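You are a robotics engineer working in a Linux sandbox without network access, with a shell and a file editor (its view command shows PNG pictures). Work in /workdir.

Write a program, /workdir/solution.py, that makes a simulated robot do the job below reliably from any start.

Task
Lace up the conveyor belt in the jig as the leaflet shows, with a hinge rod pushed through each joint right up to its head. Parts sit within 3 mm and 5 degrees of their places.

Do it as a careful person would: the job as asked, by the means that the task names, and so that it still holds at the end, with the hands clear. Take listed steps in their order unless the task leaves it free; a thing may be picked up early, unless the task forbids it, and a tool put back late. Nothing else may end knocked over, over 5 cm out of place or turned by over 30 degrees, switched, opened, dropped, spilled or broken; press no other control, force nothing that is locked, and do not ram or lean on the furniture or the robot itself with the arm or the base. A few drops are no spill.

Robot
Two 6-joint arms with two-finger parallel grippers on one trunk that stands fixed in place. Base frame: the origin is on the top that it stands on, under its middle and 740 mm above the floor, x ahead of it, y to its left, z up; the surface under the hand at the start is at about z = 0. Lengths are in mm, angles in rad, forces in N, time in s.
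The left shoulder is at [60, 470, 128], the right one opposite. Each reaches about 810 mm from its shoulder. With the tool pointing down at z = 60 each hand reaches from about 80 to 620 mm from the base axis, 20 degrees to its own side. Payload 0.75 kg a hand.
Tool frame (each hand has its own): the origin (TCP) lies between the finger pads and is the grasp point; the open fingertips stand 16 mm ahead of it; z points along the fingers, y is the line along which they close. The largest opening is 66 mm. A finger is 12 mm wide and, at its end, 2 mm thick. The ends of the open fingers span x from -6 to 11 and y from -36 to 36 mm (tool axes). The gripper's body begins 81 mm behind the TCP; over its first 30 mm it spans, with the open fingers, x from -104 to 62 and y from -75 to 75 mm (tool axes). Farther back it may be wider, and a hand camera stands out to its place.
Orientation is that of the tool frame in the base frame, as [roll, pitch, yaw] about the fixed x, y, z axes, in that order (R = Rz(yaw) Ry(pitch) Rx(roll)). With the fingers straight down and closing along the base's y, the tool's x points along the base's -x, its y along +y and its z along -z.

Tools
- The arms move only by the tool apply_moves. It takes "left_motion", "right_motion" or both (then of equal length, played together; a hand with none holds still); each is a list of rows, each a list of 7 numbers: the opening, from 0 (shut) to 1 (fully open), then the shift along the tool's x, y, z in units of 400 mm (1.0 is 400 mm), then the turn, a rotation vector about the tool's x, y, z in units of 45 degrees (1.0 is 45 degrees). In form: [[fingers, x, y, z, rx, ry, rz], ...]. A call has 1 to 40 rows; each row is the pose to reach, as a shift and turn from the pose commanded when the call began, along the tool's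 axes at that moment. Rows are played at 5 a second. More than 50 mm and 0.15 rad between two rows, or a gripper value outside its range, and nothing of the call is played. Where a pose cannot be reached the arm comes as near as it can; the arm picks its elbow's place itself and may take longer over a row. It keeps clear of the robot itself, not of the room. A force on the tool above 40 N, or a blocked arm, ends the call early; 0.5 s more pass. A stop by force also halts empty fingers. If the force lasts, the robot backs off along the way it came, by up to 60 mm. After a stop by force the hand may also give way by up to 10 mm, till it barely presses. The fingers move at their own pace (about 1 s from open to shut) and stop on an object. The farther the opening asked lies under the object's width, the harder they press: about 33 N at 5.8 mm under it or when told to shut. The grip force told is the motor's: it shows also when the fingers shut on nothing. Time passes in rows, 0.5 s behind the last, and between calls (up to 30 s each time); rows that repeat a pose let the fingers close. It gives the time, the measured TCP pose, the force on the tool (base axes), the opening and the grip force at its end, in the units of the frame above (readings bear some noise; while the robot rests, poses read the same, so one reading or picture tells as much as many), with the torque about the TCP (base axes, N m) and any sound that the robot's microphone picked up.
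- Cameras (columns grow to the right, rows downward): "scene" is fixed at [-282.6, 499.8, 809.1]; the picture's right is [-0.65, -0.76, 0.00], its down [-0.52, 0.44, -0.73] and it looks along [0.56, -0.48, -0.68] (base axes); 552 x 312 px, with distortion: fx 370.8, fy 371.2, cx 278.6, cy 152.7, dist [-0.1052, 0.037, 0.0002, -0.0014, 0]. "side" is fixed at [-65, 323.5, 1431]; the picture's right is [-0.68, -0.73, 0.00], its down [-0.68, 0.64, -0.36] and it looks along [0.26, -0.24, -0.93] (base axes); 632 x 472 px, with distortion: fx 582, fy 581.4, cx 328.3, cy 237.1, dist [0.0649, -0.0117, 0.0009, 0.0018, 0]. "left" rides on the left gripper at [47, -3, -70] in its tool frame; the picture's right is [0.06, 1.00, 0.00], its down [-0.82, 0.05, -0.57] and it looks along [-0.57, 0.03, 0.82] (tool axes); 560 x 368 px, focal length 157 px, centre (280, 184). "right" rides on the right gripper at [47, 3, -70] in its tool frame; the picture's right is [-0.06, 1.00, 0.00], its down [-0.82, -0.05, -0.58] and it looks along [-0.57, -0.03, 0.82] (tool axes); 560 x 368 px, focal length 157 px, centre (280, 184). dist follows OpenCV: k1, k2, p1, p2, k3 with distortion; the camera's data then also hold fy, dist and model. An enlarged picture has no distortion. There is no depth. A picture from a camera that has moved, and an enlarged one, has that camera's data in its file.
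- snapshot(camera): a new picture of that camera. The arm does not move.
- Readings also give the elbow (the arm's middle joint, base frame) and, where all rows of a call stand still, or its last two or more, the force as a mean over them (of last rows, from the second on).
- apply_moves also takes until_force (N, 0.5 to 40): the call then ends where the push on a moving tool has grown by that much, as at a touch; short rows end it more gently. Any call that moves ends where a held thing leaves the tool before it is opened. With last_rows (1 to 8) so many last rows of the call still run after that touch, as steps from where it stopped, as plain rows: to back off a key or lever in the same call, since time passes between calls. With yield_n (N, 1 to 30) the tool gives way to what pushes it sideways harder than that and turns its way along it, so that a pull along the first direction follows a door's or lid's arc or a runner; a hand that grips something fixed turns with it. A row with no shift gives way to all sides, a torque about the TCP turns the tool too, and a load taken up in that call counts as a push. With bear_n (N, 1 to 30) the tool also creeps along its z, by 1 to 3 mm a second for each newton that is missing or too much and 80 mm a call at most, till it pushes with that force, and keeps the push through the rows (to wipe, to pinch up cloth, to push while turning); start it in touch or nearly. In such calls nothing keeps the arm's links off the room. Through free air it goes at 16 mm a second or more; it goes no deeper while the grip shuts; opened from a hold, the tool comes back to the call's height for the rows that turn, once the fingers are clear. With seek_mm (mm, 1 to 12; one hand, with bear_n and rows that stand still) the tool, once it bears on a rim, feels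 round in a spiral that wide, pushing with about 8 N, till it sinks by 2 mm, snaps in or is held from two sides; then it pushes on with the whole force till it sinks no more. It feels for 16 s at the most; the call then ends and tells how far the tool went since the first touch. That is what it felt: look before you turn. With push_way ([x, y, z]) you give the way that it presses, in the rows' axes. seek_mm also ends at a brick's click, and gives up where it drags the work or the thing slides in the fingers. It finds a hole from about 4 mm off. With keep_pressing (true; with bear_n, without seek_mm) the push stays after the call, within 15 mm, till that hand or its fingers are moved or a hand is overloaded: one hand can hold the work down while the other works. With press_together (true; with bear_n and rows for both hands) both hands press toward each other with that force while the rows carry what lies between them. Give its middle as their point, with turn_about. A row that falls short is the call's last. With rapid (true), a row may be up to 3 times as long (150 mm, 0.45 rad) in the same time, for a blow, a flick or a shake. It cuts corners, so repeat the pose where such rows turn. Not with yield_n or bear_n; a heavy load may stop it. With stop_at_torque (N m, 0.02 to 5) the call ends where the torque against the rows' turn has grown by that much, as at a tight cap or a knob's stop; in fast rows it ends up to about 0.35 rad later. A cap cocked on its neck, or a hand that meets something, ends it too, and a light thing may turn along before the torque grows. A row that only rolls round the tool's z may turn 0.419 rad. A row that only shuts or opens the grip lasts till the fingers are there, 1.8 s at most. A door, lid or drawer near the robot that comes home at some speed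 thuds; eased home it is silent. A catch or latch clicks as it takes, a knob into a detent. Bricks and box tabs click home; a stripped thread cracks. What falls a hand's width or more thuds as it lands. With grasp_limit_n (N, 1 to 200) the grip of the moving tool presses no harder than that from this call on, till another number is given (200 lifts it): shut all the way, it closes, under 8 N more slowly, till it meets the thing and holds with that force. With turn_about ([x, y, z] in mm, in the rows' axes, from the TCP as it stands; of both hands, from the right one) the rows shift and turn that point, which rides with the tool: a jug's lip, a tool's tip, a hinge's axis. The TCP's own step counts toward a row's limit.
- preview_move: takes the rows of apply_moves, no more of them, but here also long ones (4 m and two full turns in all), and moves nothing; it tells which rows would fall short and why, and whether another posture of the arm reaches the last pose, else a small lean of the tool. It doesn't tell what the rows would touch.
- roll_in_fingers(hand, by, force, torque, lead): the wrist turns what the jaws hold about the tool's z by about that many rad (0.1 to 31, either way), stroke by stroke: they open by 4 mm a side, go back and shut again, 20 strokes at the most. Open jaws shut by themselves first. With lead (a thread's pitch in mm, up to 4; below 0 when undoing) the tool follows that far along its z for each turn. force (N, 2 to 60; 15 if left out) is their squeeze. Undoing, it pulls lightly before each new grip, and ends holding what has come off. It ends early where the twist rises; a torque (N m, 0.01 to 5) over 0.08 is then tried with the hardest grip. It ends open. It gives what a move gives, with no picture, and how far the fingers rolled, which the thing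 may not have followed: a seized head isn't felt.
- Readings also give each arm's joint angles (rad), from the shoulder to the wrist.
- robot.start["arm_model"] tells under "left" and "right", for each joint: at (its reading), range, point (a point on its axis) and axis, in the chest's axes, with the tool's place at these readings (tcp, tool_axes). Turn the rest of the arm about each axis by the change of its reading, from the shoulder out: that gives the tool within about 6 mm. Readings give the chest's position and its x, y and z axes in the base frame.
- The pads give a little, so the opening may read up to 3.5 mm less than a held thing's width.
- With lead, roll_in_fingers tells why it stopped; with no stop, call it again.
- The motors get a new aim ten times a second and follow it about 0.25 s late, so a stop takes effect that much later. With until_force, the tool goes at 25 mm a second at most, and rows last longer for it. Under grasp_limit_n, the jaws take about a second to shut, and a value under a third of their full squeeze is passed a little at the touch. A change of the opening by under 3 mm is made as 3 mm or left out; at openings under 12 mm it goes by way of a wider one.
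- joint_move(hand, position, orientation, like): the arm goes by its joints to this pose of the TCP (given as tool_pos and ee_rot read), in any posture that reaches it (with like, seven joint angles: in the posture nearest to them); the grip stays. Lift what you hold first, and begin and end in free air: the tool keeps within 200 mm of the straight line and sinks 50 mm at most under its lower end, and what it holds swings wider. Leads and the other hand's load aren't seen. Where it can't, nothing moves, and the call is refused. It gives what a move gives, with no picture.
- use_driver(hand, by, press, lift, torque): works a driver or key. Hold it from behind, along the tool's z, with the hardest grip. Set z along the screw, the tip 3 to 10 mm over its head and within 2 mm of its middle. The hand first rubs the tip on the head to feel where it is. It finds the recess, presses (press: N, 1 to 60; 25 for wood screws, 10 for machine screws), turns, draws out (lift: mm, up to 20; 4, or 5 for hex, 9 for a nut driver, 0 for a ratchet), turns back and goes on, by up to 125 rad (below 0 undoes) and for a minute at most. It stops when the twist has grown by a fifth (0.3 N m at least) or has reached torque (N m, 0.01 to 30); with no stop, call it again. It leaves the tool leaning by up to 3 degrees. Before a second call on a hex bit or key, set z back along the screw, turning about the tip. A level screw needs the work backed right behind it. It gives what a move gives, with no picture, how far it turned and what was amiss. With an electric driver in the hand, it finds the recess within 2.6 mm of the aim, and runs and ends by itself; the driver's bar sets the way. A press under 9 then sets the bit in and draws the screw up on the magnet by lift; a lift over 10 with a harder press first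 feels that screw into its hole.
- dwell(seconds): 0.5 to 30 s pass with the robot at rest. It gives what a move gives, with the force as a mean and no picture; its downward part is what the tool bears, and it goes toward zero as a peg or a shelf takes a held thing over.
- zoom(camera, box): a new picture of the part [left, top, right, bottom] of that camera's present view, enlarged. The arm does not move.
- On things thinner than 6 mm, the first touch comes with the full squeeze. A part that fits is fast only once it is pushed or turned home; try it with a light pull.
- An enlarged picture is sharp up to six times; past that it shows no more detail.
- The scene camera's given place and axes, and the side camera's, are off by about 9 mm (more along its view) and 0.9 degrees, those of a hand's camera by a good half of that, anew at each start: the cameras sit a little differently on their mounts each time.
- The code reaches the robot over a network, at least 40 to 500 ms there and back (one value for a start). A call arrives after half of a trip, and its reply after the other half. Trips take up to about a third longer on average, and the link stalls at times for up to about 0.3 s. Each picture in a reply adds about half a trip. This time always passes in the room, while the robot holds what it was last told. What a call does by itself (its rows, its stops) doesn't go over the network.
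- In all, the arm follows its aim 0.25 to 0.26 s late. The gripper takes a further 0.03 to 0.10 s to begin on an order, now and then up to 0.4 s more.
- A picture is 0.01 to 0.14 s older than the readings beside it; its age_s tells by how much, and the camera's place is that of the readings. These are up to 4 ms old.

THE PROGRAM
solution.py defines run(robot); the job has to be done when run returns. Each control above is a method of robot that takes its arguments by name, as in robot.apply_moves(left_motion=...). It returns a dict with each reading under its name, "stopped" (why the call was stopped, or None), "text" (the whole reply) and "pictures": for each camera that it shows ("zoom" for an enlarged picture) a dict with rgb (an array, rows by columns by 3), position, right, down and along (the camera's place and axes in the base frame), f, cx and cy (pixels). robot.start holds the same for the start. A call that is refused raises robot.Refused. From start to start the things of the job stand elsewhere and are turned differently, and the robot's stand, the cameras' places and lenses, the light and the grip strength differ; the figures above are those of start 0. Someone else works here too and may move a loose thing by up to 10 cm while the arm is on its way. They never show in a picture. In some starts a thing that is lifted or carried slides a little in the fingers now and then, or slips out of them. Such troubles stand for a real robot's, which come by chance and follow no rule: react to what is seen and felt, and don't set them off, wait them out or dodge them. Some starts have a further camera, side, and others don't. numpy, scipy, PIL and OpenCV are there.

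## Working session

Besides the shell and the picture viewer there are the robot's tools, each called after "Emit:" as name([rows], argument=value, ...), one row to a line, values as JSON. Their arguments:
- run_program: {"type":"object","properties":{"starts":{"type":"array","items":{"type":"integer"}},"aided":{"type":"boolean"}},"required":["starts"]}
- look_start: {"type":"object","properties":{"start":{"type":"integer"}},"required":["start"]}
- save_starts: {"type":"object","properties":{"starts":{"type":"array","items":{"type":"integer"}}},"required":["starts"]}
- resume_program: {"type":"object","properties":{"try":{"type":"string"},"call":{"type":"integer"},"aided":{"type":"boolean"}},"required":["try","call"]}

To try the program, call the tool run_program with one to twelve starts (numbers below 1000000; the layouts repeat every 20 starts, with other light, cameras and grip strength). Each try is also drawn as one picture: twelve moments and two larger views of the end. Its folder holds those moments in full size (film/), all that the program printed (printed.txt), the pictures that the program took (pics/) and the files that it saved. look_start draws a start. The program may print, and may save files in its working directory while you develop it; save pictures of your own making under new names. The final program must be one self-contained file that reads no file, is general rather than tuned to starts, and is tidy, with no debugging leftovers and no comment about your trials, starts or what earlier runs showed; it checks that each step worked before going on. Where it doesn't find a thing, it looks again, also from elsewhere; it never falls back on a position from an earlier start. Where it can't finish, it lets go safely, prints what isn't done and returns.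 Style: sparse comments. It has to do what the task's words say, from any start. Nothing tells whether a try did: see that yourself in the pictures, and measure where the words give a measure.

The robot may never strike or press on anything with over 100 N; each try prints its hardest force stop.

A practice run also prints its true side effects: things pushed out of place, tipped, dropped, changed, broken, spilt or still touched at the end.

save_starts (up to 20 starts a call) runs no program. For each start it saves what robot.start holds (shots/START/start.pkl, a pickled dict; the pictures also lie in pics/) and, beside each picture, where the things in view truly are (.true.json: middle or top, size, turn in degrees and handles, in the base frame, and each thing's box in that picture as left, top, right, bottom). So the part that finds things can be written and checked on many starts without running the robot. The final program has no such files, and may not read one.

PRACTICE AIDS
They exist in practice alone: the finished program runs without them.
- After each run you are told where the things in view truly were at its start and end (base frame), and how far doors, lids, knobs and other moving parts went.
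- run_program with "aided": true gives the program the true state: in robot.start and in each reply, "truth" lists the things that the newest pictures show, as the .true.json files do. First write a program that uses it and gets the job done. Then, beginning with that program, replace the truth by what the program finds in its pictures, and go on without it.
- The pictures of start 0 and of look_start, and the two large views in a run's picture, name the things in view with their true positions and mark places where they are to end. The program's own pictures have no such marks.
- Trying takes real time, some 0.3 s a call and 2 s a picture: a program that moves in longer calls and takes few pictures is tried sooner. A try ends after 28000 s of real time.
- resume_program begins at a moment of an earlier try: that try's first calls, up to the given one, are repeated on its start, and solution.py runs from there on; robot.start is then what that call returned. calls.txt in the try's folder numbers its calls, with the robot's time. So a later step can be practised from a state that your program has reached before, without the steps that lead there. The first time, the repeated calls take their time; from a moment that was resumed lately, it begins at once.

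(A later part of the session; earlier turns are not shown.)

```bash
cd /workdir; cat src/e_job.py
```

```text
# ---------------------------------------------------------------- the job

VIEWPOINTS = {"right": [(320, -400, 260, 90), (320, -210, 240, 90), (250, -330, 230, 130), (400, -300, 230, 50),
                        (330, -120, 200, 90), (200, -250, 240, 90), (400, -450, 220, 90)],
              "left": [(300, 400, 260, -90), (300, 220, 260, -90), (330, 20, 170, -180), (420, 300, 230, 0),
                       (230, 250, 230, -170), (440, 250, 220, -90), (170, 170, 240, -90), (330, 480, 230, -40)]}
LOOK_AROUND = [(0, 0, 130, 0), (0, 0, 170, 0.9), (0, 0, 170, -0.9), (-70, 70, 170, 0), (-70, -70, 170, 0),
               (80, 0, 170, 0), (0, 0, 220, 1.6), (0, 0, 220, -1.6)]
KNUCKLE_COSTS = {9.5: 0, -28.5: 4, 47.5: 5}
LEAN_COSTS = {15: 0, 24: 3, 8: 4, 0: 8, 33: 8}
ROD_GRIP = fingers_at(ROD_GRIP_AT, 0, -4, 0, 0.17)
HOPELESS = 150.0


def knuckle_grip(y, lean, heading=np.pi):
    """Tool pose in a module's frame, astride the near knuckle at y and leaning outward by so many degrees."""
    lean = np.radians(lean)
    return shift(-22, y, 8) @ turn(1, -lean) @ fingers_at(0, 0, -4 - 3 * np.sin(lean) ** 2, heading)


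def strain(*margins):
    """A cost that grows steeply as margins run out."""
    return np.sum(20 * np.exp(np.minimum(-np.array(margins) / 4, 20)) + 0.15 * np.maximum(25 - np.array(margins), 0))


class Job:
    def __init__(self, robot):
        self.robot, self.world = robot, Map()
        self.arms = {side: Arm(robot, self.world, side) for side in SIDES}
        self.belt, self.done, self.tried = {}, set(), []

    # ------------------------------------------------------------ getting about

    def travel(self, arm, goal):
        """Goes to a pose low over whatever lies between, turning where there is room."""
        world, here, body, terrain = self.world, arm.tool(), arm.body(), self.world.terrain()
        routes, options = [[goal]], []
        for x, y in ((270, 230), (330, 330), (220, 130)):
            hub = [shift(x - T[0, 3], y * SIDES[arm.side] - T[1, 3]) @ T for T in (here, goal)]
            routes += [[hub[0], goal], [hub[1], goal], [*hub, goal]]
        for route in routes:
            path = arm.path(route, 22)
            floor = 38 if arm.held else 65
            heights = np.array([T[2, 3] + world.rise(apply(T, body), terrain, floor) for T in path])
            apart = np.maximum(abs(np.subtract.outer(*[np.arange(len(path))] * 2)) - 1, 0)
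            path = [shift(z=z - T[2, 3]) @ T for z, T in zip((heights - 10 * apart).max(1), path)]
            gaps = [min(world.gap(apply(T, body), []), arm.slack(T) + 8) for T in path]
            options.append((min(gaps) - min(12, gaps[0], gaps[-1]) + 0.01 * np.mean(np.minimum(gaps, 30)), path))
            if options[-1][0] > -1:
                break
        say('route', np.round([o[0] for o in options], 1))  #D
        arm.move(*max(options, key=lambda o: o[0])[1], goal, pace=25)

    def park(self, arm):
        s = SIDES[arm.side]
        if arm.tool()[1, 3] * s < 370 or arm.tool()[2, 3] < 200:
            self.travel(arm, fingers_at(300, 400 * s, 260, -s * np.pi / 2, -0.17))

    def use(self, side):
        for arm in self.arms.values():
            if arm.side != side:
                self.park(arm)
        return self.arms[side]

    # ------------------------------------------------------------ looking

    def look(self, arm, find=(), around=None, scale=1.0, hold=True):
        view, world = arm.picture(around, scale), self.world
        if arm.held:
            if hold:
                arm.check_hold(view)
            arm.mask_held(view)
        for thing in sorted(world.things, key=lambda t: norm(world.relative(view, t)[:3, 3])):
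            world.track(view, thing)
        if "blue" in find:
            world.discover_modules(view)
        if "white" in find:
            world.discover_rods(view)
        shown(self, view)  #D
        return view

    def loose(self, *kinds):
        return [t for t in self.world.things if t.kind in kinds and t.slot is None]

    def member(self, k):
        return self.belt[k] if k else self.world.jig

    def slot(self, k):
        return self.world.pose(self.member(k - 1)) @ shift(-PITCH)

    def bore(self, k):
        return self.world.pose(self.member(k - 1)) @ BORE

    def tour(self, side):
        """Takes the open hand to one viewpoint after another."""
        for x, y, z, heading in VIEWPOINTS[side]:
            arm = self.use(side)
            arm.opening = OPEN
            self.travel(arm, fingers_at(x, y, z, np.radians(heading), -0.2))
            yield arm

    def search(self, side, enough, at_least=0):
        if not self.arms[side].held and (at_least or not enough()):
            for n, arm in enumerate(self.tour(side), 1):
                self.look(arm, find=("blue", "white") if side == "right" else ("blue",))
                if n >= at_least and enough():
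                    break
        return enough()

    def survey(self):
        for arm in self.arms.values():
            arm.synchronise()
        for side, arm in self.arms.items():
            if not (arm.calibrate() or any(arm.calibrate() for _ in self.tour(side))):
                raise Setback(f"the {side} camera cannot make out its fingers")
        self.search("right", lambda: len(self.loose("rod")) >= 5, 2)
        self.search("left", lambda: self.world.jig and len(self.loose("flat")) > 2 and len(self.loose("flight")) > 1, 3)
        say('map', *[f'{t.kind}{desc(self.world.pose(t))[[0, 1, 5]].round()}{t.fin:.0f}' for t in self.world.things])  #D
        if not self.world.jig:
            raise Setback("the jig was not found")

    def look_for(self, arm, colour, place):
        """Looks round a place for a part that fell or vanished there."""
        known, heading = list(self.world.things), heading_of(arm.tool())
        self.world.falls.append(place)
        arm.move(shift(z=max(1, 120 - arm.tool()[2, 3])) @ arm.tool(), pace=15)
        arm.opening = OPEN
        for x, y, z, spin in LOOK_AROUND:
            wish = flat(*place[:2], 0, heading + spin) @ fingers_at(20 + x, y, z, 0)
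            outward = wrist_of(wish, arm.side)[:2]
            nearer = (shift(*-back * outward / norm(outward)) @ wish for back in (0, 35, 70, 105))
            goal = next((T for T in nearer if min(arm.slack(T), self.world.gap(apply(T, arm.body()), [])) > 0), None)
            if goal is not None:
                self.travel(arm, goal)
                self.look(arm, find=(colour,))
                if any(thing not in known for thing in self.world.things):
                    say('found', *[f'{t.kind}{desc(self.world.pose(t)).round()}' for t in self.world.things if t not in known])  #D
                    return

    def confirm(self, arm, thing):
        world, kind, known = self.world, thing.kind, list(self.world.things)
        view = self.look(arm, find=("blue",) * (kind != "rod"))
        if thing.seen is not view:
            doubtful = [t for t in world.things if t is thing or t.kind == kind == "rod" and t.seen is not view]
            world.things = [t for t in world.things if t not in doubtful]
            if all(t in known for t in world.things):
                self.look_for(arm, thing.colour, world.middle(thing))
            raise Setback("the part is no longer where it was")
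        if thing.kind != kind:
            raise Setback("the module is of the other kind")
        if kind == "rod" and world.reverse(view, thing):
            raise Setback("the rod lies the other way round")

    def reach_for(self, arm, thing, grip):
        """Comes down on a thing in steps, with a look after each."""
        def above(z):
            return shift(z=z) @ self.world.pose(thing) @ grip

        for side in (45, -45, 0) if thing.fallen else (0,):
            if not side or arm.slack(above(62) @ shift(y=side)) > 0:
                self.travel(arm, above(62) @ shift(y=side))
                self.confirm(arm, thing)
        arm.move(above(22), pace=10)
        self.confirm(arm, thing)
        for _ in range(2):
            arm.move(above(8), pace=5)
            arm.move(above(0), pace=4, learn=0.3)
            self.confirm(arm, thing)
            say('pick err', (inv(above(0)) @ arm.tool())[:3, 3], desc(self.world.pose(thing)))  #D
            if norm(arm.tool()[:3, 3] - above(0)[:3, 3]) < 3:
                return
        raise Setback("the hand did not come down on the part")

    # ------------------------------------------------------------ modules

    def strain_in_jig(self, arm, k, grip):
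        poses, terrain = [self.slot(k) @ shift(x, 0, z) @ grip for x, z in ((3, 0), (-31, 3))], self.world.terrain()
        return strain(min(map(arm.slack, poses)), min(self.world.gap(apply(T, PALM), terrain) for T in poses))

    def grips(self, module, arms, costs):
        """Ways to take a module, each with its cost; costs gives that of the grip itself, for an arm."""
        terrain = self.world.terrain(module)
        for (arm, *style), cost in costs.items():
            for flip in (np.eye(4), HALF_TURN):
                T = self.world.pose(module) @ flip @ knuckle_grip(*style)
                if arm in arms and T[2, 2] < -0.4 and arm.slack(T) > -6 and (style[1] or module.kind == "flat"):
                    margins = (min(arm.slack(T), arm.slack(shift(z=60) @ T) + 8), apply(T, PALM)[:, 2].min() - 6,
                               self.world.gap(apply(T, hand_points(36)), terrain))
                    again = sum(a == b for old in self.tried for a, b in zip(old, (arm, *style)))
                    yield cost + strain(*margins) + 3 * again, module, arm, flip, style

    def choose_grip(self, modules, k, kind):
        """A grip that serves in the jig as well; failing that, one with which the module can be laid out better."""
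        arms, options = [arm for arm in self.arms.values() if not arm.held], []
        direct = {(arm, y, lean): a + b + 4 * (arm.side == "right") + self.strain_in_jig(arm, k, knuckle_grip(y, lean))
                  for arm, (y, a), (lean, b) in product(arms, KNUCKLE_COSTS.items(), LEAN_COSTS.items())}
        for module in modules:
            if module.kind == kind and self.world.pose(module)[2, 2] > 0.75:
                options += self.grips(module, arms, direct)
        if min((o[0] for o in options), default=np.inf) > 50:
            aside = {(arm, y, lean, heading): 50 + a + 0.4 * abs(lean - 15) + 10 * (arm.side == "right")
                     for arm, (y, a) in product(arms, KNUCKLE_COSTS.items())
                     for lean, heading in product(range(0, 181, 10), (np.pi, 0))}
            for module in modules:
                options += self.grips(module, arms, aside)
        best = min(options, key=lambda o: o[0], default=[np.inf])
        if best[0] > HOPELESS + 50:
            raise Setback("no module can be taken safely")
        say('grip', best[2].side, desc(self.world.pose(best[1]) @ best[3]).round(), best[4], f'cost {best[0]:.0f}')  #D
        return best[1:]

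    def pick_module(self, k, kind):
        world = self.world
        if not any(self.search(side, lambda: self.loose(kind)) for side in ("left", "right")):
            raise Setback(f"no {kind} module was found")
        in_the_way = [module for module in self.loose("flat", "flight") if world.on_jig(module)]
        module, arm, flip, style = self.choose_grip(in_the_way or self.loose(kind), k, kind)
        self.tried.append((arm, *style))
        self.use(arm.side).opening = 36
        self.reach_for(arm, module, flip @ knuckle_grip(*style))
        arm.grasp(module, world.pose(module) @ flip, 14, 20)
        self.draw_clear(arm)
        arm.move(shift(z=30) @ arm.tool(), pace=8)
        return arm

    def draw_clear(self, arm):
        """Slides the held module out from the jig, under whose rim it may lie."""
        J = self.world.pose(self.world.jig)
        points = apply(inv(J) @ arm.tool() @ arm.hold, SLAB)
        low = points[points[:, 2] < -9]
        moves = (far * way for far in range(0, 60, 4) for way in np.array([[0, 1, 0], [0, -1, 0], [-1, 0, 0]]))
        clear = (move for move in moves if not len(low) or box_gap(low + move, [-237, -82, -60], [55, 89, 60]) > 8)
        move = next(clear, np.zeros(3))
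        if move.any():
            say('draw clear', move)  #D
            arm.move(shift(*J[:3, :3] @ move + [0, 0, 1]) @ arm.tool(), pace=4, learn=0)

    def place_module(self, arm, k):
        """Sets the held module on the plate and slides it along the fence into mesh."""
        world, module, last = self.world, arm.held, self.member(k - 1)

        def at(x, y, z):
            return self.slot(k) @ shift(x, y, z) @ inv(arm.hold)

        def offset():
            return twist(inv(self.slot(k)) @ arm.tool() @ arm.hold) * [1, 1, 1, 57.3, 57.3, 57.3]  #D
            return (inv(self.slot(k)) @ arm.tool() @ arm.hold)[:3, 3]

        self.travel(arm, at(-28, -4, 29))
        views = [self.look(arm)]
        say('hover', offset())  #D
        for x, y, z, pace in ((-31, -3, 6, 8), (-25, -0.5, 3, 3)):
            arm.move(at(x, y, z), pace=pace)
            views.append(self.look(arm))
        if last.seen not in views:
            self.world.loosen(last, spread((4, 4, 0.3), (0, 0, 0.03)))
            raise Setback("the end of the belt cannot be made out")
        say('seen', offset())  #D
        y = 2.0
        for wiggle in (-2.5, 3, -4, 4.5, 0):
            arm.move(at(-20, y, 1), at(-10, y, 0), pace=2.5, learn=0)
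            say('slide', f'{y:.1f}', offset())  #D
            y = min(y, offset()[1] + 0.7)
            arm.move(at(-4, y, 0), pace=2.5, learn=0)
            say('slide on', offset())  #D
            if offset()[0] > -13:
                break
            y = np.clip(offset()[1] + wiggle, -5, 5)
            arm.move(at(-26, y - 2, 2), pace=4, learn=0)
        else:
            raise Setback("the knuckles did not mesh")
        arm.move(at(3, y, 0), pace=2.5, learn=0)
        say('slide home', offset())  #D
        arm.release(32)
        module.slot, module.fallen, self.belt[k] = k, False, module
        world.things.append(module)
        self.expect_in_place(k)
        arm.move(shift(-1, 0, 20) @ arm.tool(), pace=8, learn=0.3)

    def expect_in_place(self, k):
        doubt = spread((3, 1.5, 0.2), (0.003, 0.003, 0.03))
        self.world.put(self.belt[k], self.slot(k), doubt, beside=self.member(k - 1))

    def gape(self, k):
        """How far joint k stands open at its wider end; infinite if it is out of mesh."""
        x, y, _, _, _, yaw = twist(inv(self.slot(k)) @ self.world.pose(self.belt[k]))
        say('joint', k, np.round([x, y, np.degrees(yaw)], 1))  #D
        return HALF_LENGTH * abs(yaw) - x if x > -13 and abs(y) < 4.5 and abs(yaw) < 0.13 else np.inf

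    def behind_belt(self, arm, T, x, z=0.0):
        """Tool pose whose shut fingers touch the back of a last module at T, once it has moved on by x."""
        grip = min((knuckle_grip(y, lean) for y, lean in product(KNUCKLE_COSTS, (15, 8, 0))),
                   key=lambda grip: self.strain_in_jig(arm, len(self.belt), grip) + 0.1 * abs(grip[1, 3]))
< truncated lines 296-301 >
...ng = 32
            self.travel(arm, self.behind_belt(arm, self.slot(last.slot), x, z))
            if self.look(arm) is last.seen:
                return True
            self.world.loosen(last, spread((5, 3, 0), (0, 0, 0.05)))
        return False

    def shove(self, arm, T, gap):
        """Pushes the last module, which stands so far short of T, a little past there."""
        arm.opening = 0
        arm.move(*(self.behind_belt(arm, T, -gap - 7, z) for z in (25, 0)), pace=8)
        arm.move(self.behind_belt(arm, T, 9), pace=3, learn=0)
        say('shove', (inv(self.behind_belt(arm, T, 0)) @ arm.tool())[:3, 3], REPLIES[-1][2][arm.side + '_ft_force'])  #D
        arm.move(self.behind_belt(arm, T, -4), pace=4, learn=0)

    def close_up(self, arm):
        """Checks the joints that have no rod yet, and pushes them shut from behind if they gape."""
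        last = len(self.belt)
        joints_left = [k for k in sorted(self.belt) if not self.member(k - 1).pinned]
        for _ in range(5):
            seen = self.sight_last(arm)
            gapes = {k: self.gape(k) if seen or k < last else np.inf for k in joints_left}
            gap = max(gapes.values())
            if gap < 1.8:
                return
            if gap == np.inf:
                for k in range(max(gapes, key=gapes.get), last + 1):
                    self.belt.pop(k).slot = None
                    self.done.discard(("module", k))
                raise Setback("a module does not lie in its place")
            self.shove(arm, self.slot(last), gap)
            for k in joints_left:
                self.expect_in_place(k)
        raise Setback("the joints do not close")

    def take_up_slack(self):
        """The hinges have play, which adds up along the belt; a belt that has crept out is pushed together."""
        arm, count = self.use("left"), len(self.belt)
        if not self.sight_last(arm):
            raise Setback("the end of the belt cannot be made out")
        T = self.world.pose(self.belt[count])
        stretch = -(inv(self.world.pose(self.world.jig)) @ T)[0, 3] - PITCH * count
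        say('stretch', f'{-stretch:.1f}')  #D
        if stretch > 0:
            self.shove(arm, T @ shift(1), 1)

    def set_aside(self, arm):
        """Lays the held module on a free spot of the table, as nearly upright as the hand allows."""
        world, module, terrain, options = self.world, arm.held, self.world.terrain(), []
        palm = apply(inv(arm.hold), PALM)
        roll = next((r for r in np.arange(0, 2.1, 0.1) if apply(resting(module.kind, r), palm)[:, 2].min() > 12), 0)
        rest, origin = resting(module.kind, roll), arm.origin[:2, 3]
        for spot in [origin] + [np.array(p) for p in product(range(130, 480, 40), range(0, 450, 40))]:
            if world.gap(np.r_[spot, 8][None], terrain) > 30:
                for yaw in heading_of(arm.origin) + np.radians(np.arange(0, 360, 30)):
                    T = flat(*spot, 0, yaw) @ rest @ inv(arm.hold)
                    if arm.slack(T) > 0:
                        margins = (arm.slack(T), world.gap(apply(T, hand_points(36)), terrain),
                                   world.gap(apply(flat(*spot, 0, yaw), SLAB), terrain) - 8 - 20 * roll)
                        awkward = 0.03 * (norm(spot - origin) + 1.5 * norm(spot - [300, 230])) + 4 * abs(np.sin(yaw))
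                        options.append((strain(*margins) + awkward, T))
        if not options:
            raise Setback("there is no free spot for the module")
        goal = min(options, key=lambda o: o[0])[1]
        say('aside', np.degrees(roll), desc(goal @ arm.hold).round())  #D
        self.lay_down(arm, goal)
        if roll > 0.15:
            world.things.remove(module)
            self.look_for(arm, "blue", world.middle(module))

    def lay_down(self, arm, goal):
        thing = arm.held
        self.travel(arm, shift(z=40) @ goal)
        self.look(arm, hold=False)
        arm.move(shift(z=10) @ goal, pace=8)
        arm.move(shift(z=0.5) @ goal, pace=4, learn=0)
        self.world.put(thing, goal @ arm.hold, spread((5, 5, 0.3), (0.003, 0.003, 0.05)))
        self.world.things.append(thing)
        arm.release(34)
        back = arm.tool() @ shift(z=-15)
        arm.move(back, shift(z=35) @ back, pace=8)

    def add_module(self, k):
        kind = "flight" if k in FLIGHT_SLOTS else "flat"
        arm = next((arm for arm in self.arms.values() if arm.held and arm.held.kind != "rod"), None)
        if k not in self.belt:
            arm = self.use((arm or self.pick_module(k, kind)).side)
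            self.look(arm)
            grip = inv(arm.hold)
            askew = grip[0, 0] < 0.75 or abs(grip[1, 1]) < 0.993 or self.strain_in_jig(arm, k, grip) > HOPELESS / 2
            if askew or arm.held.kind != kind or any(map(self.world.on_jig, self.loose("flat", "flight"))):
                self.set_aside(arm)
                raise Setback("the module had to be laid aside first")
            self.place_module(arm, k)
        self.close_up(arm or self.use("left"))

    # ------------------------------------------------------------ rods

    def in_bore(self, k, T):
        x, y, z = apply(inv(self.bore(k)) @ T, [ROD_LENGTH, 0, 0])
        return x > 0 and np.hypot(y, z) < 6

    def tip(self, arm, k):
        """Where the held rod's tip is, in the frame of bore k."""
        return apply(inv(self.bore(k)) @ arm.tool() @ arm.hold, [ROD_LENGTH, 0, 0])

    def tip_at(self, arm, k, x, y=0.0, z=0.0):
        return self.bore(k) @ shift(x - ROD_LENGTH, y, z) @ inv(arm.hold)

    def pick_rod(self, arm, k):
        world, options = self.world, []
        if not self.search("right", lambda: self.loose("rod")):
            raise Setback("no rod was found")
        started = [rod for rod in self.loose("rod") if self.in_bore(k, world.pose(rod))]
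        for rod, roll in product(started or self.loose("rod"), np.arange(-4, 5) * 0.18):
            T = world.pose(rod) @ turn(0, roll) @ ROD_GRIP
            margins = arm.slack(T) - 3, world.gap(apply(T, hand_points(30)), world.terrain(rod))
            detour = abs(apply(inv(self.bore(k)), world.middle(rod))[1])
            cost = strain(*margins) + (20 + 200 * (T[2, 3] < 27)) * abs(roll)
            if cost < HOPELESS:
                in_the_way = rod.fallen and world.on_jig(rod)
                options.append((cost + 0.02 * detour + 12 * rod.approaches - 60 * in_the_way, rod, roll))
        if not options:
            world.things = [thing for thing in world.things if thing not in self.loose("rod")]
            raise Setback("no rod can be taken safely")
        _, rod, roll = min(options, key=lambda o: o[0])
        rod.approaches += 1
        say('rod', desc(world.pose(rod)).round(), roll, f'cost {_:.0f}')  #D
        arm.opening = 30
        self.reach_for(arm, rod, turn(0, roll) @ ROD_GRIP)
        arm.grasp(rod, world.pose(rod) @ turn(0, roll), 2, 7)
        if not started:
            arm.move(shift(z=20) @ arm.tool(), pace=8)

    def start_rod(self, arm, k):
        """Steers the held rod's tip into the bore, watching both through the slit between the fingers."""
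        at, module = partial(self.tip_at, arm, k), self.member(k - 1)

        def sight():
            return self.look(arm, around=apply(arm.hold, [55, 0, 0]), scale=2.5)

        self.travel(arm, at(160, 0, 66))
        self.look(arm, hold=False)
        if self.gape(k) > 3:
            self.done.discard(("module", len(self.belt)))
            raise Setback("the joint is not closed")
        arm.move(at(-10, 0, 66), at(-10, 0, 22), pace=20)
        sight()
        say('tip', self.tip(arm, k))  #D
        for _ in range(4):
            arm.move(at(-42, 0, 12), at(-30, 0, 5), pace=6)
            if not self.world.sight_bore(sight(), module):
                raise Setback("the bore cannot be made out")
            say('bore', self.tip(arm, k))  #D
            for x, z in ((-22, 2), (-15, 0.5), (-9, 0)):
                arm.move(at(x, 0, z), pace=3)
            self.world.sight_bore(sight(), module)
            say('aimed', self.tip(arm, k))  #D
            if norm(self.tip(arm, k)[1:]) < 3:
                arm.move(at(-3), pace=3)
                arm.move(at(8), pace=3, learn=0)
                say('first', self.tip(arm, k), REPLIES[-1][2]['right_ft_force'])  #D
            if self.tip(arm, k)[0] > 4.5:
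                arm.move(at(22), pace=5, learn=0)
                view = arm.picture(apply(arm.hold, [55, 0, 0]), 2.5)
                shown(self, view)  #D
                if view.threaded(inv(self.world.camera(view)) @ self.bore(k)):
                    return
                arm.move(at(-10), pace=5, learn=0)
            say('REAIM')  #D
        arm.move(at(-25, 0, 5), pace=6, learn=0)
        raise Setback("the rod's tip did not find the bore")

    def feed_rod(self, arm, k):
        """Feeds the held rod in as far as the fingers can go, wiggling it where it sticks."""
        def depth():
            return self.tip(arm, k)[0]

        at, rod = partial(self.tip_at, arm, k), arm.held
        try:
            for x in (x for x in (24, 43, 62, 81, 100, 117) if x > depth() + 6):
                for y, z in ((0, 0), (1, 1.5), (-1.5, 0.5), (2.5, 0.5), (0, -1.5), (0, 2.5)):
                    arm.move(at(x, y, z + 0.017 * x), pace=5, learn=0)
                    say('in', x, y, z, f'{depth():.1f}', REPLIES[-1][2]['right_ft_force'], (inv(at(x)) @ arm.tool())[:3, 3], apply(inv(self.bore(k)) @ arm.tool() @ arm.hold, [15, 0, 0])[1:])  #D
                    if depth() > x - 5:
                        break
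                    arm.move(at(depth() - 6), pace=4, learn=0)
                else:
                    raise Setback("the rod did not go in")
        except Setback:
            if not arm.dropped():
                arm.move(at(-25), pace=6, learn=0)
            else:
                self.world.put(rod, self.bore(k) @ shift(depth() - ROD_LENGTH), spread((6, 1, 3), (0.001, 0.025, 0.01)))
                self.world.things.append(rod)
                rod.fallen = False
                arm.release(26)
            raise
        arm.release(26)
        self.member(k - 1).pinned = True
        arm.move(shift(z=25) @ arm.tool(), pace=8, learn=0.3)

    def seat_rod(self, arm, k):
        """Pushes the rod home with shut fingers until its head is seen to touch the belt."""
        def behind(gap, z=0.0):
            return self.bore(k) @ fingers_at(-HEAD - 5 - gap, aside, z - 2, 0, 0.17)

        for press, allowed in ((5, 0.8), (8, 1.0), (5, 1.0), (11, 1.3), (5, 1.3), (None, 1.6)):
            for member in self.belt.values():
                self.world.loosen(member, spread((0.7, 0.7, 0.05), (0, 0, 0.005)))
            arm.opening = 0
            self.travel(arm, self.bore(k) @ fingers_at(25, 0, 62, 0, 0.05))
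            view = self.look(arm, around=(inv(arm.tool()) @ self.bore(k))[:3, 3], scale=2.2)
            gap, aside = view.head(inv(self.world.camera(view)) @ self.bore(k)) or (np.inf, 0)
            shown(self, view); say('gap', gap)  #D
            if gap < allowed:
                return
            if press is None:
                raise Setback("the rod is not seen to be in up to its head")
            gap = gap if gap < 12 else 42
            arm.move(behind(gap + 22, 62), behind(gap + 22, 3), pace=12)
            for back in (gap + 13, gap + 5, 3, -press):
                arm.move(behind(back), pace=4, learn=0.7 * (back > gap + 3))
                say('push', round(back), (inv(behind(back)) @ arm.tool())[:3, 3], REPLIES[-1][2]['right_ft_force'])  #D
            arm.move(behind(10), behind(10, 35), pace=7, learn=0)

    def add_rod(self, k):
        arm = self.use("right")
        if not self.member(k - 1).pinned:
            if not arm.held:
                self.pick_rod(arm, k)
            if not self.in_bore(k, arm.tool() @ arm.hold):
                self.start_rod(arm, k)
            self.feed_rod(arm, k)
        self.seat_rod(arm, k)

    # ------------------------------------------------------------ the whole

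    def advance(self, count):
        """Does the leaflet's first steps, as far as they are not done or have come undone."""
        for what, k in LEAFLET[:count]:
            if (what, k) not in self.done:
                (self.add_module if what == "module" else self.add_rod)(k)
                self.done.add((what, k))
                self.tried.clear()

    def finish(self):
        """Later steps may have jogged the belt, so it is pushed together and each head is checked again."""
        self.advance(len(LEAFLET))
        self.take_up_slack()
        for k in sorted(self.belt):
            self.done.remove(("rod", k))
            self.add_rod(k)
            self.done.add(("rod", k))

    def recover(self, patience=2):
        """Gets the hands clear after a setback. A part is laid down once its grip has failed too often."""
        for arm in self.arms.values():
            thing, dropped = arm.held, arm.dropped()
            if dropped:
                place, arm.held, self.tried = apply(arm.tool() @ arm.hold, thing.middle), None, self.tried[:-1]
            if arm.tool()[2, 3] < 110:
                arm.move(shift(z=40) @ arm.tool(), pace=10)
            arm.synchronise()
            arm.failures += 1
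            if dropped:
                self.look_for(arm, thing.colour, place)
            elif thing and arm.failures > patience and thing.kind == "rod":
                self.lay_down(self.use(arm.side), arm.origin @ inv(arm.hold))
            elif thing and arm.failures > patience:
                self.set_aside(self.use(arm.side))
            if thing and not arm.held and self.belt and not self.member(len(self.belt) - 1).pinned:
                self.done.discard(("module", len(self.belt)))

    def attempt(self, action, *args):
        for tries in range(14):
            try:
                if tries:
                    self.recover()
                action(*args)
                return True
            except (Setback, self.robot.Refused, ValueError) as trouble:
                print(f"Setback: {trouble}")
                say('SETBACK', action.__name__, args, trouble, traceback.format_exc() * isinstance(trouble, ValueError))  #D
        return False

    def leave(self):
        self.recover(patience=0)
        for arm in self.arms.values():
            arm.opening = OPEN
            self.park(arm)


def run(robot):
    job = Job(robot)
    laced = job.attempt(job.survey) and all(job.attempt(job.advance, count + 1) for count in range(len(LEAFLET)))
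    checked = laced and job.attempt(job.finish)
    clear = job.attempt(job.leave)
    missing = [f"{what} {k}" for what, k in LEAFLET if (what, k) not in job.done]
    missing += [name for name, done in (("the last check", checked), ("clearing the hands", clear)) if not done]
    print("Not done: " + ", ".join(missing) if missing else "The belt is laced.")
```

```bash
cd /workdir; cat src/c_map.py
```

```text
# ---------------------------------------------------------------- the map

LYING = {"blue": spread((40, 40, 0.3), (0.003, 0.003, 0.2)), "white": spread((30, 30, 0.3), (0.001, 0.004, 0.1))}
FALLEN = {"blue": spread(8, 0.12), "white": spread((15, 15, 10), (0.001, 0.1, 0.1))}
JOINT_OFFSET = np.array([.025, .04, .04, .06, .06, .05])
JOINT_DRIFT = np.array([.005, .009, .009, .010, .010, .010])


def ridges(white, cell):
    brush = cv2.getStructuringElement(cv2.MORPH_ELLIPSE, (int(7.5 / cell) * 2 + 1,) * 2)
    return np.clip(cv2.morphologyEx(np.log(cv2.blur(white, (3, 3)) + 10), cv2.MORPH_TOPHAT, brush) / 0.15, 0, 1)


def resting(kind, roll, pitch=0.0):
    """The pose of a module that is rolled about its length and touches the ground."""
    T = turn(0, pitch) @ turn(1, roll) @ shift(z=-THICK / 2)
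    return shift(z=-apply(T, np.vstack(SHAPES[kind]))[:, 2].min()) @ T


class Thing:
    def __init__(self, kind, block=None, fallen=False):
        self.kind, self.block, self.fallen, self.base = kind, block, fallen, np.eye(4)
        self.slot, self.fin, self.seen, self.pinned, self.approaches = None, 0.0, None, False, 0
        self.colour, self.middle = ("white", [ROD_LENGTH / 2, 0, 0]) if kind == "rod" else ("blue", [0, 0, THICK / 2])

    @property
    def parts(self):
        return SHAPES[self.kind]

    @property
    def hull(self):
        """A flat module is given room for a fin until it has been seen to have none."""
        return HULLS["flight" if self.kind == "flat" and self.slot is None and self.fin > -10 else self.kind]


class Map:
    """A Kalman filter over the things' poses and the errors of the arms' joint readings."""

    def __init__(self):
        self.x, self.P = np.zeros(0), np.zeros((0, 0))
        self.things, self.jig, self.falls = [], None, []

    def block(self, variances):
        n = len(self.x)
        self.x, self.P = np.r_[self.x, np.zeros(len(variances))], np.pad(self.P, (0, len(variances)))
        self.P[n:, n:] = np.diag(variances)
        return np.arange(n, len(self.x))

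    def put(self, thing, T, S, beside=None):
        """Sets a thing's pose; beside another thing, it shares that one's error."""
        b = thing.block
        thing.base, self.x[b], self.P[b], self.P[:, b] = T, 0, 0, 0
        if beside:
            A = inv(self.pose(beside)) @ T
            J = np.transpose([twist(inv(A) @ step(e) @ A) for e in 1e-5 * np.eye(6)]) / 1e-5
            self.P[b] = J @ self.P[beside.block]
            self.P[:, b] = self.P[:, beside.block] @ J.T
        self.loosen(thing, S)

    def loosen(self, thing, S):
        self.P[np.ix_(thing.block, thing.block)] += S

    def drift(self, block, travel):
        keep = np.exp(-0.02 - travel / 1.5)
        self.x[block] *= keep
        self.P[block] *= keep
        self.P[:, block] *= keep
        self.P[block, block] += JOINT_DRIFT ** 2 * (1 - keep ** 2)

    def pose(self, thing):
        return thing.base @ step(self.x[thing.block])

    def middle(self, thing):
        return apply(self.pose(thing), thing.middle)

    def camera(self, view):
        return view.arm.tool(view.q) @ view.arm.mount

    def relative(self, view, thing):
        return inv(self.camera(view)) @ self.pose(thing)

    def floor_at(self, p):
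        x, y, _ = apply(inv(self.pose(self.jig)), p) if self.jig else (np.inf, 0, 0)
        return PLATE_Z if -237 < x < 55 and -82 < y < 88 else 0.0

    def on_jig(self, thing):
        return any(p[2] > PLATE_Z - 4 and self.floor_at(p) for p in apply(self.pose(thing), thing.hull[0][::3]))

    def near_fall(self, p):
        return any(norm(p[:2] - place[:2]) < 200 for place in self.falls)

    # ------------------------------------------------------------ room

    def terrain(self, skip=None):
        """Boxes that stand on the table and cover what lies on it, each with the base frame in its own."""
        boxes = []
        for thing in self.things:
            if thing is not skip:
                T = self.pose(thing)
                level = inv(flat(T[0, 3], T[1, 3], 0, yaw_of(T) if thing.kind == "rod" else heading_of(T)))
                for points in (apply(level @ T, part) for part in thing.hull):
                    boxes.append((level, np.r_[points.min(0)[:2], -30], points.max(0)))
        if self.jig:
            J = inv(self.pose(self.jig))
            boxes += [(J, [-237, 76.5, -60], [55, 89, 15]), (J, [0, -72, -60], [55, 72, 23])]
            if skip is None or apply(self.pose(skip), skip.hull[0])[:, 2].min() < PLATE_Z - 4:
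                boxes.append((J, [-237, -82, -60], [55, 89, 1]))
        return boxes

    def backdrop_gap(self, points):
        """Room before the leaflet and the wall. Their places are only known roughly, so it counts for less."""
        if not self.jig:
            return np.inf
        points = apply(inv(self.pose(self.jig)), points)
        leaflet = box_gap(apply(inv(shift(55, 0, -PLATE_Z) @ turn(1, 0.47)), points), [0, -350, 0], [200, 195, 300])
        return 8 + 0.3 * min(leaflet, 250 - points[:, 0].max())

    def gap(self, points, terrain):
        return min(self.backdrop_gap(points), body_gap(points) + 8,
                   *(box_gap(apply(frame, points), low, high) for frame, low, high in terrain))

    @staticmethod
    def rise(points, terrain, floor):
        """How far points have to be lifted to pass over everything."""
        lifts = [0.0, floor - points[:, 2].min()]
        for frame, low, high in terrain:
            local = apply(frame, points)
            over = np.all((local > np.subtract(low, 16)) & (local < np.add(high, 16)), axis=1)
            lifts.append(high[2] + 13 - local[over, 2].min(initial=np.inf))
        return max(lifts)

    # ------------------------------------------------------------ measuring

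    def linearise(self, view, thing):
        M, H = self.relative(view, thing), np.zeros((6, len(self.x)))
        back = inv(M)
        for i in np.r_[view.arm.offset, thing.block]:
            self.x[i] += 1e-5
            H[:, i] = twist(back @ self.relative(view, thing)) / 1e-5
            self.x[i] -= 1e-5
        H[:, view.arm.wander] = H[:, view.arm.offset]
        return M, H

    def blocked(self, view, thing, T):
        """What may hide the outline of a thing at T, or has its colour."""
        mask, eye = view.hidden.copy(), inv(self.camera(view))
        for other in self.things:
            if other is not thing and other.kind != "rod":
                parts = [FIN] * (other.kind == "flight") if thing.fallen and thing.kind == "rod" else other.parts
                view.paint(eye @ self.pose(other), parts, mask)
            if other.pinned:
                view.paint(eye @ self.pose(other) @ BORE, [barrel((-HEAD - 1, 5.5), (0, 5.5))], mask)
        if thing.kind == "end":
            view.paint(eye @ T, [CLAMP] + FENCE, mask)
        elif self.jig and not (thing.fallen and apply(T, thing.hull[0])[:, 2].max() > PLATE_Z + 3):
            view.paint(eye @ self.pose(self.jig), [CLAMP] + FENCE + PLATE * bool(T[2, 3] < PLATE_Z - 3), mask)
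        return cv2.dilate(mask, np.ones((3, 3)))

    def measure(self, view, thing, start=None):
        M, H = self.linearise(view, thing)
        view.floor = spread(0.1 + 0.001 * norm(M[:3, 3]), 0.003)
        S = H @ self.P @ H.T + view.floor
        blocked = self.blocked(view, thing, self.pose(thing))
        reach = np.clip(2.5 * np.sqrt(np.trace(S[:3, :3])) * view.f[0] / norm(M[:3, 3]) / np.sqrt(view.scale), 5, 10)
        reaches = (5, 4, 3, 2) if start is not None else (reach, reach, 4, 3, 2)
        return Fit(view, lambda M: view.outline(M, thing.parts, blocked), thing.colour, M, S, start, reaches)

    def fuse(self, view, thing, fit):
        soften = inv(np.eye(6) + fit.A @ view.floor)
        A, g, x0 = soften @ fit.A, soften @ fit.g, self.x.copy()
        for _ in range(3):
            M, H = self.linearise(view, thing)
            gain = self.P @ H.T @ inv(np.eye(6) + A @ H @ self.P @ H.T)
            self.x = x0 + gain @ (g - A @ (twist(inv(fit.M) @ M) + H @ (x0 - self.x)))
        self.P -= gain @ A @ H @ self.P
        self.P = (self.P + self.P.T) / 2
        thing.seen = view
        if thing.kind in ("flat", "flight") and thing.slot is None:
            self.tell_kind(view, thing, fit.M)

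    def sight_bore(self, view, module):
        """Takes the mouth of a module's bore as a measurement across the line of sight."""
        M = self.relative(view, module)
        found = view.mouth(M @ BORE)
        if found is None:
            return False
        M = M @ BORE @ shift(0, *found) @ inv(BORE)
        across = np.linalg.svd([inv(M)[:3, 3] - BORE[:3, 3]])[2][1:]
        J = np.c_[across, np.cross(BORE[:3, 3], across)] / 0.3
        view.floor = spread(0.1, 0.001)
        self.fuse(view, module, SimpleNamespace(M=M, A=J.T @ J, g=np.zeros(6)))
        MARKS.append(view.pixels(apply(M @ BORE, barrel((0, 3.6)))))  #D
        return True

    def tell_kind(self, view, thing, M):
        body = cv2.dilate(view.paint(M, SHAPES["flat"]), np.ones((4, 4))) | self.blocked(view, thing, self.pose(thing))
        fin = (cv2.erode(view.paint(M, [FIN]), np.ones((3, 3))) > 0) & (body == 0)
        votes = np.where(view.blue[fin] > BLUE, 1, -1 * (view.light[fin] > 40)).sum() / view.scale ** 2
        thing.fin = np.clip(thing.fin + votes, -60, 60)
        if abs(thing.fin) > 15:
            thing.kind = "flight" if thing.fin > 0 else "flat"

    def reverse(self, view, rod):
        """Turns a rod end for end in the map if its outline fits clearly better so."""
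        M, blocked = self.relative(view, rod), self.blocked(view, rod, self.pose(rod))
        outline = partial(view.outline, parts=rod.parts, blocked=blocked)
        same, other = (Fit(view, outline, "white", start, spread((3, 1, 0.3), 0.004)) for start in (M, M @ END_FOR_END))
        say(f'way {same.share:.2f}/{same.count:.0f} {other.share:.2f}/{other.count:.0f}')  #D
        if other.share < same.share + 0.05 or other.count < max(same.count, 25):
            return False
        say('REVERSED', desc(self.pose(rod)).round())  #D
        self.put(rod, self.pose(rod) @ END_FOR_END, (FALLEN if rod.fallen else LYING)["white"])
        return True

    def exposed(self, view, thing, M=None):
        """The share of a thing's points that lie in the picture and not behind the fingers."""
        points = apply(self.relative(view, thing) if M is None else M, np.vstack(thing.parts))
        uv = view.pixels(points)
        u, v = uv[view.inside(uv) & (points[:, 2] > 5)].astype(int).T
        return np.sum(view.hidden[v, u] == 0) / len(points)

    def track(self, view, thing):
        far = norm(self.relative(view, thing)[:3, 3]) > 520
        if far or self.exposed(view, thing) < (0.25 if thing.slot is None else 0.1):
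            return
        fit = self.measure(view, thing)
        if fit.share and not (fit.share > 0.75 and fit.surprise < 5):
            start = self.match(view, thing, self.pose(thing), 22, np.radians([-6, -3, 0, 3, 6]))[1]
            fit = self.measure(view, thing, inv(self.camera(view)) @ start)
        if fit.share > 0.62 and fit.count > 10 and fit.surprise < 6:
            self.fuse(view, thing, fit)

    # ------------------------------------------------------------ finding

    def match(self, view, thing, T, radius, turns):
        """Template search over places near T, in the picture as laid flat on the plane of the thing."""
        C, cell, middle = self.camera(view), 1.0 if thing.kind == "rod" else 2.5, apply(T, thing.middle)
        half, margin, z = int(100 / cell), int(radius / cell), middle[2]
        where = view.ground(inv(C), middle, half + margin, cell, z)
        if thing.kind == "rod":
            evidence = 2 * ridges(sample(view.white, where), cell) - 1
        else:
            evidence = np.clip((sample(view.blue, where) - BLUE) * 6, -1, 1)
        taken = view.hidden if thing.kind == "end" else self.blocked(view, thing, T)
        evidence *= sample(1 - taken.astype(np.float32), where, cv2.BORDER_CONSTANT)
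        best = (-1.0, T)
        for angle in turns:
            turned = shift(*middle) @ turn(2, angle) @ shift(*-middle) @ T
            shape = np.zeros((2 * half + 1, 2 * half + 1), np.float32)
            for part, value in [(p, 1) for p in thing.parts] + [(CLAMP, 0)] * (thing.kind == "end"):
                rays = apply(turned, part) - C[:3, 3]
                cast = C[:2, 3] + rays[:, :2] * (z - C[2, 3]) / np.minimum(rays[:, 2:], -1)
                corners = np.round(((cast - middle[:2]) / cell + half) * 16).astype(np.int32)
                cv2.fillConvexPoly(shape, cv2.convexHull(corners), value, shift=4)
            template = (1.5 * shape - 0.5 * cv2.dilate(shape, np.ones((7, 7)))) / max(shape.sum(), 1) ** 0.5
            _, score, _, (i, j) = cv2.minMaxLoc(cv2.matchTemplate(evidence, template, cv2.TM_CCORR))
            if score > best[0]:
                best = (score, shift((i - margin) * cell, (j - margin) * cell) @ turned)
        return best

    def adopt(self, view, kind, T, fallen=False):
        """Takes a thing at T into the map if the picture bears it out."""
        thing = Thing(kind, self.block(np.zeros(6)), fallen)
        self.put(thing, T, (FALLEN if fallen else LYING)[thing.colour])
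        fit = self.measure(view, thing, self.relative(view, thing))
        if (fit.share < (0.82 if kind == "rod" and not fallen else 0.75) or fit.count < (12 if kind == "end" else 20)
                or fit.surprise > 5 or self.exposed(view, thing, fit.M) < 0.6):
            self.x, self.P = self.x[:-6], self.P[:-6, :-6]
            return False
        self.fuse(view, thing, fit)
        self.things = [t for t in self.things if t.slot is not None or t.colour != thing.colour or t.seen is view
                       or norm(self.middle(t) - self.middle(thing)) > (18 if kind == "rod" else 40)]
        self.things.append(thing)
        if kind == "end":
            self.jig, thing.slot = thing, 0
        return True

    def fresh_patch(self, view, tried):
        """The nearest blue patch that nothing in the map explains: its pixels, place and area."""
        C, known, patches = self.camera(view), view.hidden | tried, []
        for thing in self.things:
            if thing.kind != "rod" and (thing.seen is view or thing.slot is not None):
                view.paint(self.relative(view, thing), thing.parts, known)
        fresh = (view.blue > BLUE) & (cv2.dilate(known, np.ones((7, 7))) == 0)
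        count, labels, stats, centres = cv2.connectedComponentsWithStats(fresh.astype(np.uint8))
        for k in range(1, count):
            ray = C[:3, :3] @ np.r_[(centres[k] - view.centre) / view.f, 1]
            depth = (10 - C[2, 3]) / min(ray[2], -1e-3)
            p = C[:3, 3] + depth * ray
            area = stats[k, cv2.CC_STAT_AREA] * (depth / view.f[0]) ** 2
            if area > 1000 and -ray[2] > 0.6 * norm(ray) and -100 < p[0] < 720 and abs(p[1]) < 600:
                patches.append((depth * norm(ray), k, p, area))
        if patches:
            _, k, p, area = min(patches)
            return labels == k, p, area

    def discover_modules(self, view):
        tried = view.blank()
        for _ in range(10):
            patch = self.fresh_patch(view, tried)
            if patch is None:
                return
            pixels, p, area = patch
            options = []
            for kind in ("flat", "flight") + ("end",) * (self.jig is None):
                turns = np.radians(np.arange(-40, 41, 5) if kind == "end" else np.arange(0, 180, 7.5))
                T = flat(p[0], p[1], PLATE_Z if kind == "end" else self.floor_at(p), 0)
                options.append((*self.match(view, Thing(kind), T, 50 if area < 12000 else 110, turns), kind))
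            options.sort(key=lambda o: -o[0])
            if self.near_fall(p):
                found = self.adopt(view, *self.fallen_module(view, options[0][1]), fallen=True)
            else:
                found = any(self.adopt(view, kind, T) for _, T, kind in options[:2])
            if not found:
                tried[pixels] = 1

    def fallen_module(self, view, level):
        """The kind and pose of a module near a level guess, which may lean, stand on edge or lie on its back."""
        C, options, fits = self.camera(view), [], []
        turns = np.radians([a + b for a in (0, 180) for b in (-14, -7, 0, 7, 14)])
        for kind, roll, pitch in product(("flat", "flight"), np.radians(np.arange(0, 181, 30)), (0, 0.24, -0.24)):
            if kind == "flat" or roll < 2.2:
                thing = Thing(kind, fallen=True)
                options.append((*self.match(view, thing, level @ resting(kind, roll, pitch), 40, turns), thing))
        for _, T, thing in sorted(options, key=lambda o: -o[0])[:10]:
            blocked = self.blocked(view, thing, T)
            fit = Fit(view, lambda M: view.outline(M, thing.parts, blocked), "blue", inv(C) @ T, spread(12, 0.2),
                      reaches=(8, 6, 4, 3, 2))
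            fits.append((fit.count * fit.share ** 3, thing.kind, C @ fit.M))
            say('   fallen', thing.kind, desc(T).round(), desc(C @ fit.M).round(), f'{_:.1f} {fit.share:.2f} {fit.count:.0f}')  #D
        return max(fits, key=lambda f: f[0])[1:]

    def discover_rods(self, view):
        C, half, cell = self.camera(view), 170, 1.5
        middle = C[:3, 3] + 0.25 * (C[2, 3] - RACK_Z) * C[:3, 2]
        where = view.ground(inv(C), middle, half, cell, RACK_Z)
        known = view.hidden.copy()
        for thing in self.things:
            if thing.kind == "rod" and thing.seen is view:
                view.paint(self.relative(view, thing), thing.parts, known)
        free = sample(1 - cv2.dilate(known, np.ones((5, 5))).astype(np.float32), where, cv2.BORDER_CONSTANT)
        evidence = ridges(sample(view.white, where), cell) * free
        score, angles = np.zeros_like(evidence), np.zeros_like(evidence)
        for angle in np.arange(0, 180, 2.0):
            warp = cv2.getRotationMatrix2D((half, half), angle, 1)
            level = cv2.warpAffine(evidence, warp, evidence.shape)
            line, longer = (cv2.blur(level, (n, 3), borderType=cv2.BORDER_CONSTANT) for n in (101, 131))
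            line -= 0.6 * (131 * longer - 101 * line) / 30 + (np.roll(line, 6, 0) + np.roll(line, -6, 0)) / 2
            line = cv2.warpAffine(line, warp, evidence.shape, flags=cv2.INTER_LINEAR | cv2.WARP_INVERSE_MAP)
            angles[line > score], score = angle, np.maximum(score, line)
        found = []
        while score.max() > 0.45 and len(found) < 8:
            at = np.array(cv2.minMaxLoc(score)[3])
            angle = np.radians(angles[at[1], at[0]])
            found.append(view.rod_along(inv(C) @ flat(*middle[:2] + (at - half) * cell, RACK_Z, angle)))
            ends = at + np.outer([80, -80], [np.cos(angle), np.sin(angle)])
            cv2.line(score, *map(tuple, ends.astype(int).tolist()), 0, 14)
        for ends in (ends for ends in found if ends is not None):
            C = self.camera(view)
            rays = ends @ C[:3, :3].T
            rays *= (RACK_Z - C[2, 3]) / rays[:, 2:]
            fallen = self.near_fall(C[:3, 3] + rays.mean(0))
            head, tip = C[:3, 3] + rays * (ROD_LENGTH / norm(rays[1] - rays[0]) if fallen else 1)
            T = flat(*(head + tip) / 2, np.arctan2(*(tip - head)[1::-1])) @ shift(-ROD_LENGTH / 2)
            if -15 < T[2, 3] < 70:
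                self.adopt(view, "rod", T, fallen)
```

```bash
cd /workdir; grep -n "" runs/033_start110/log.txt | cut -c1-200 | sed -n '150,260p'; ls runs/033_start110 | head -20
```

```text
150:in 117 0 0 116.5 [-2.9, -6.4, -1.2] [ 0.3  1.2 -0.4] [1.2 0.3]
151:route [30.9]
152:  [47] call 152 r flat2:0.96/51/s0.8 flight1:0.91/9/s0.6 end0:0.93/11/s0.5
153:head 17.8 y 0.5 -0.056
154:gap 17.803072081234042
155:push 55 [ 0.6 -1.5  0.3] [-2.7, -4.7, 0.3]
156:push 47 [0.4 0.  0.7] [-2.6, -5.8, 0.8]
157:push 3 [-0.7 -1.5  0.2] [-2.4, -6.3, 0.6]
158:push -5 [ 5.6 -2.1 -0.1] [-4.6, -14.6, 4.7]
159:route [30.2]
160:  [48] call 160 r flat2:0.98/52/s0.6 flight1:0.78/7/s0.2 end0:1.00/11/s0.3
161:head 0.1 y 0.75 -0.068
162:gap 0.14041050794921128
163:grip left [183. 142.  -0.   0.  -0.  -3.] [-28.5, 15] cost 5
164:route [34.1]
165:route [53.1]
166:  [49] call 163 l flat:0.97/209/s0.5 flat:0.97/133/s1.1 flat2:0.95/44/s2.1
167:  [50] call 165 l flat:0.95/300/s0.6
168:  [51] call 168 l flat:0.96/370/s0.3
169:pick err [0.  1.2 0.4] [183.5 141.5  -0.1   0.1  -0.   -3.5]
170:width 17.3
171:hold 0.95 n 367 [-0.  -1.1  0.   0.  -0.1  0.5] w 17.3
172:  [52] call 171 l
173:route [-3.9  9.1]
174:hold 0.93 n 357 [ 0.   0.  -0.1  0.  -0.1  0. ] w 17.3
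175:  [53] call 174 l flat2:0.83/61/s0.9
176:hover [-29.4  -2.4  24.3   0.9   0.4  -0.1]
177:hold 0.93 n 356 [-0.  0. -0. -0. -0. -0.] w 17.3
178:  [54] call 176 l
179:hold 0.93 n 356 [-0. -0. -0. -0.  0.  0.] w 17.3
180:  [55] call 178 l
181:seen [-29.   -3.2   1.9  -0.2  -0.1  -0.6]
182:slide 2.0 [-14.3   0.7   0.7  -0.6   0.2  -0.5]
183:slide on [-7.4  0.7  1.6 -0.6  0.  -0.3]
184:slide home [-0.5  0.9  1.9 -0.6  0.  -0.3]
185:route [35.1]
186:  [56] call 185 l flat3:0.94/99/s0.5 flat2:1.00/27/s0.7
187:joint 3 [ 1.  -0.2 -0. ]
188:grip left [344. 177.  -0.   0.   0.   0.] [-28.5, 8] cost 12
189:route [15.]
190:  [57] call 187 l flight:0.13/32/s2.0 flight*:0.42/122/s7.8 flat:0.97/63/s0.3 flat*:1.00/169/s0.6
191:SETBACK advance (6,) the part is no longer where it was 
192:route [21.8]
193:  [58] call 190 l flat:0.89/52/s0.4 flat:0.89/35/s0.3
194:route [40.3]
195:  [59] call 192 l flat:0.97/94/s0.7 flat:0.91/64/s0.5 flat3:0.99/17/s1.0 flat*:0.20/5/s0.5 flight*:0.09/4/s0.6
196:route [27.]
197:  [60] call 194 l flat3:0.97/36/s0.4 flat:0.84/23/s1.7 flat:0.98/132/s0.5 flight*:0.16/14/s0.1 flat*:0.17/14/s0.1 flat*:0.06/7/s0.8 flight*:0.06/7/s0.8
198:grip left [358. 266.  -0.   0.   0.   0.] [-28.5, 8] cost 20
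199:route [16.7]
200:  [61] call 196 l flight:0.92/241/s0.4 flat:0.94/43/s0.7
201:  [62] call 198 l flight:0.89/335/s0.9 flat:0.71/37/s1.2 flat*:0.71/37/s1.2
202:  [63] call 201 l flight:0.88/349/s0.6 flat:0.86/52/s1.0
203:pick err [-0.   0.6  0.3] [358.4 265.6   0.    0.1  -0.1  -0.1]
204:width 17.7
205:hold 0.87 n 353 [-0.1  0.1 -0.   0.   0.   0.2] w 17.7
206:  [64] call 204 l
207:route [-0.4]
208:hold 0.88 n 355 [ 0.1  0.  -0.  -0.  -0.2 -0. ] w 17.7
209:  [65] call 206 l flat3:0.79/38/s0.3
210:hover [-29.   -2.3  24.8   1.   -0.   -0. ]
211:hold 0.87 n 350 [-0.  0. -0.  0. -0.  0.] w 17.7
212:  [66] call 208 l
213:hold 0.88 n 348 [ 0.  -0.  -0.  -0.  -0.1 -0. ] w 17.7
214:  [67] call 210 l
215:seen [-27.4  -2.2   1.1  -0.2   0.   -0.2]
216:slide 2.0 [-11.8   0.8  -0.4  -0.5   0.2  -0. ]
217:slide on [-8.9  0.8 -0.2 -0.3  0.1 -0.2]
218:slide home [ 0.5  0.8  0.1 -0.4 -0.  -0.1]
219:route [17.6]
220:  [68] call 217 l flight4:0.95/102/s0.4 flat3:1.00/25/s0.3
221:joint 3 [ 0.6 -0.3  0. ]
222:joint 4 [-0.7 -0.   0.1]
223:grip left [262. 156.   0.  -0.   0.  -2.] [-28.5, 0] cost 24
224:route [17.6]
225:  [69] call 219 l flat:0.94/267/s0.7
226:  [70] call 221 l flat:0.87/321/s0.6
227:  [71] call 224 l flat:0.83/324/s0.6
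228:pick err [ 0.5 -0.4 -0.7] [262.4 155.6   0.   -0.1   0.1  -2.4]
229:width 17.3
230:hold 0.80 n 330 [-0.3  0.4  0.   0.1  0.1  0.3] w 17.3
231:  [72] call 227 l
232:route [-13.4 -12.7 -12.5 -12.5 -11.3 -11.1 -11.1 -12.2 -12.1 -12.1]
233:hold 0.77 n 315 [ 0.1 -0.  -0.  -0.  -0.   0. ] w 17.3
234:  [73] call 230 l
235:hover [-30.   -6.5  26.8  -0.   -0.2  -0.3]
236:hold 0.73 n 285 [-0.  0.  0. -0.  0. -0.] w 17.3
237:  [74] call 232 l
238:hold 0.71 n 277 [-0. -0.  0.  0. -0.  0.] w 17.3
239:  [75] call 234 l
240:SETBACK advance (7,) the end of the belt cannot be made out 
241:hold 0.80 n 330 [ 0.  -0.  -0.  -0.   0.1  0.1] w 17.3
242:  [76] call 236 l flight4:0.80/51/s0.5
243:route [1.1]
244:hold 0.77 n 315 [ 0. -0. -0. -0. -0. -0.] w 17.3
245:  [77] call 238 l
246:hover [-27.2  -5.4  34.3  -0.7   0.1  -0. ]
247:hold 0.73 n 285 [-0.  0.  0. -0. -0. -0.] w 17.3
248:  [78] call 240 l
249:hold 0.73 n 282 [-0. -0. -0. -0. -0. -0.] w 17.3
250:  [79] call 242 l
251:SETBACK advance (7,) the end of the belt cannot be made out 
252:hold 0.79 n 326 [ 0.  -0.  -0.   0.   0.1  0.1] w 17.3
253:  [80] call 244 l
254:route [1.]
255:hold 0.81 n 330 [-0. -0. -0. -0. -0. -0.] w 17.3
256:  [81] call 246 l
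257:hover [-28.7  -4.5  34.8  -0.5   0.2   0.2]
258:hold 0.76 n 304 [ 0.   0.  -0.   0.  -0.1 -0. ] w 17.3
259:  [82] call 248 l
260:hold 0.73 n 285 [-0.  -0.   0.   0.  -0.1 -0. ] w 17.3
calls.txt
film
film.png
log.txt
pics
printed.txt
rec.pkl
solution.py
v003.jpg
v004.jpg
v005.jpg
v006.jpg
v007.jpg
v008.jpg
v009.jpg
v010.jpg
v011.jpg
v012.jpg
v013.jpg
v014.jpg
```

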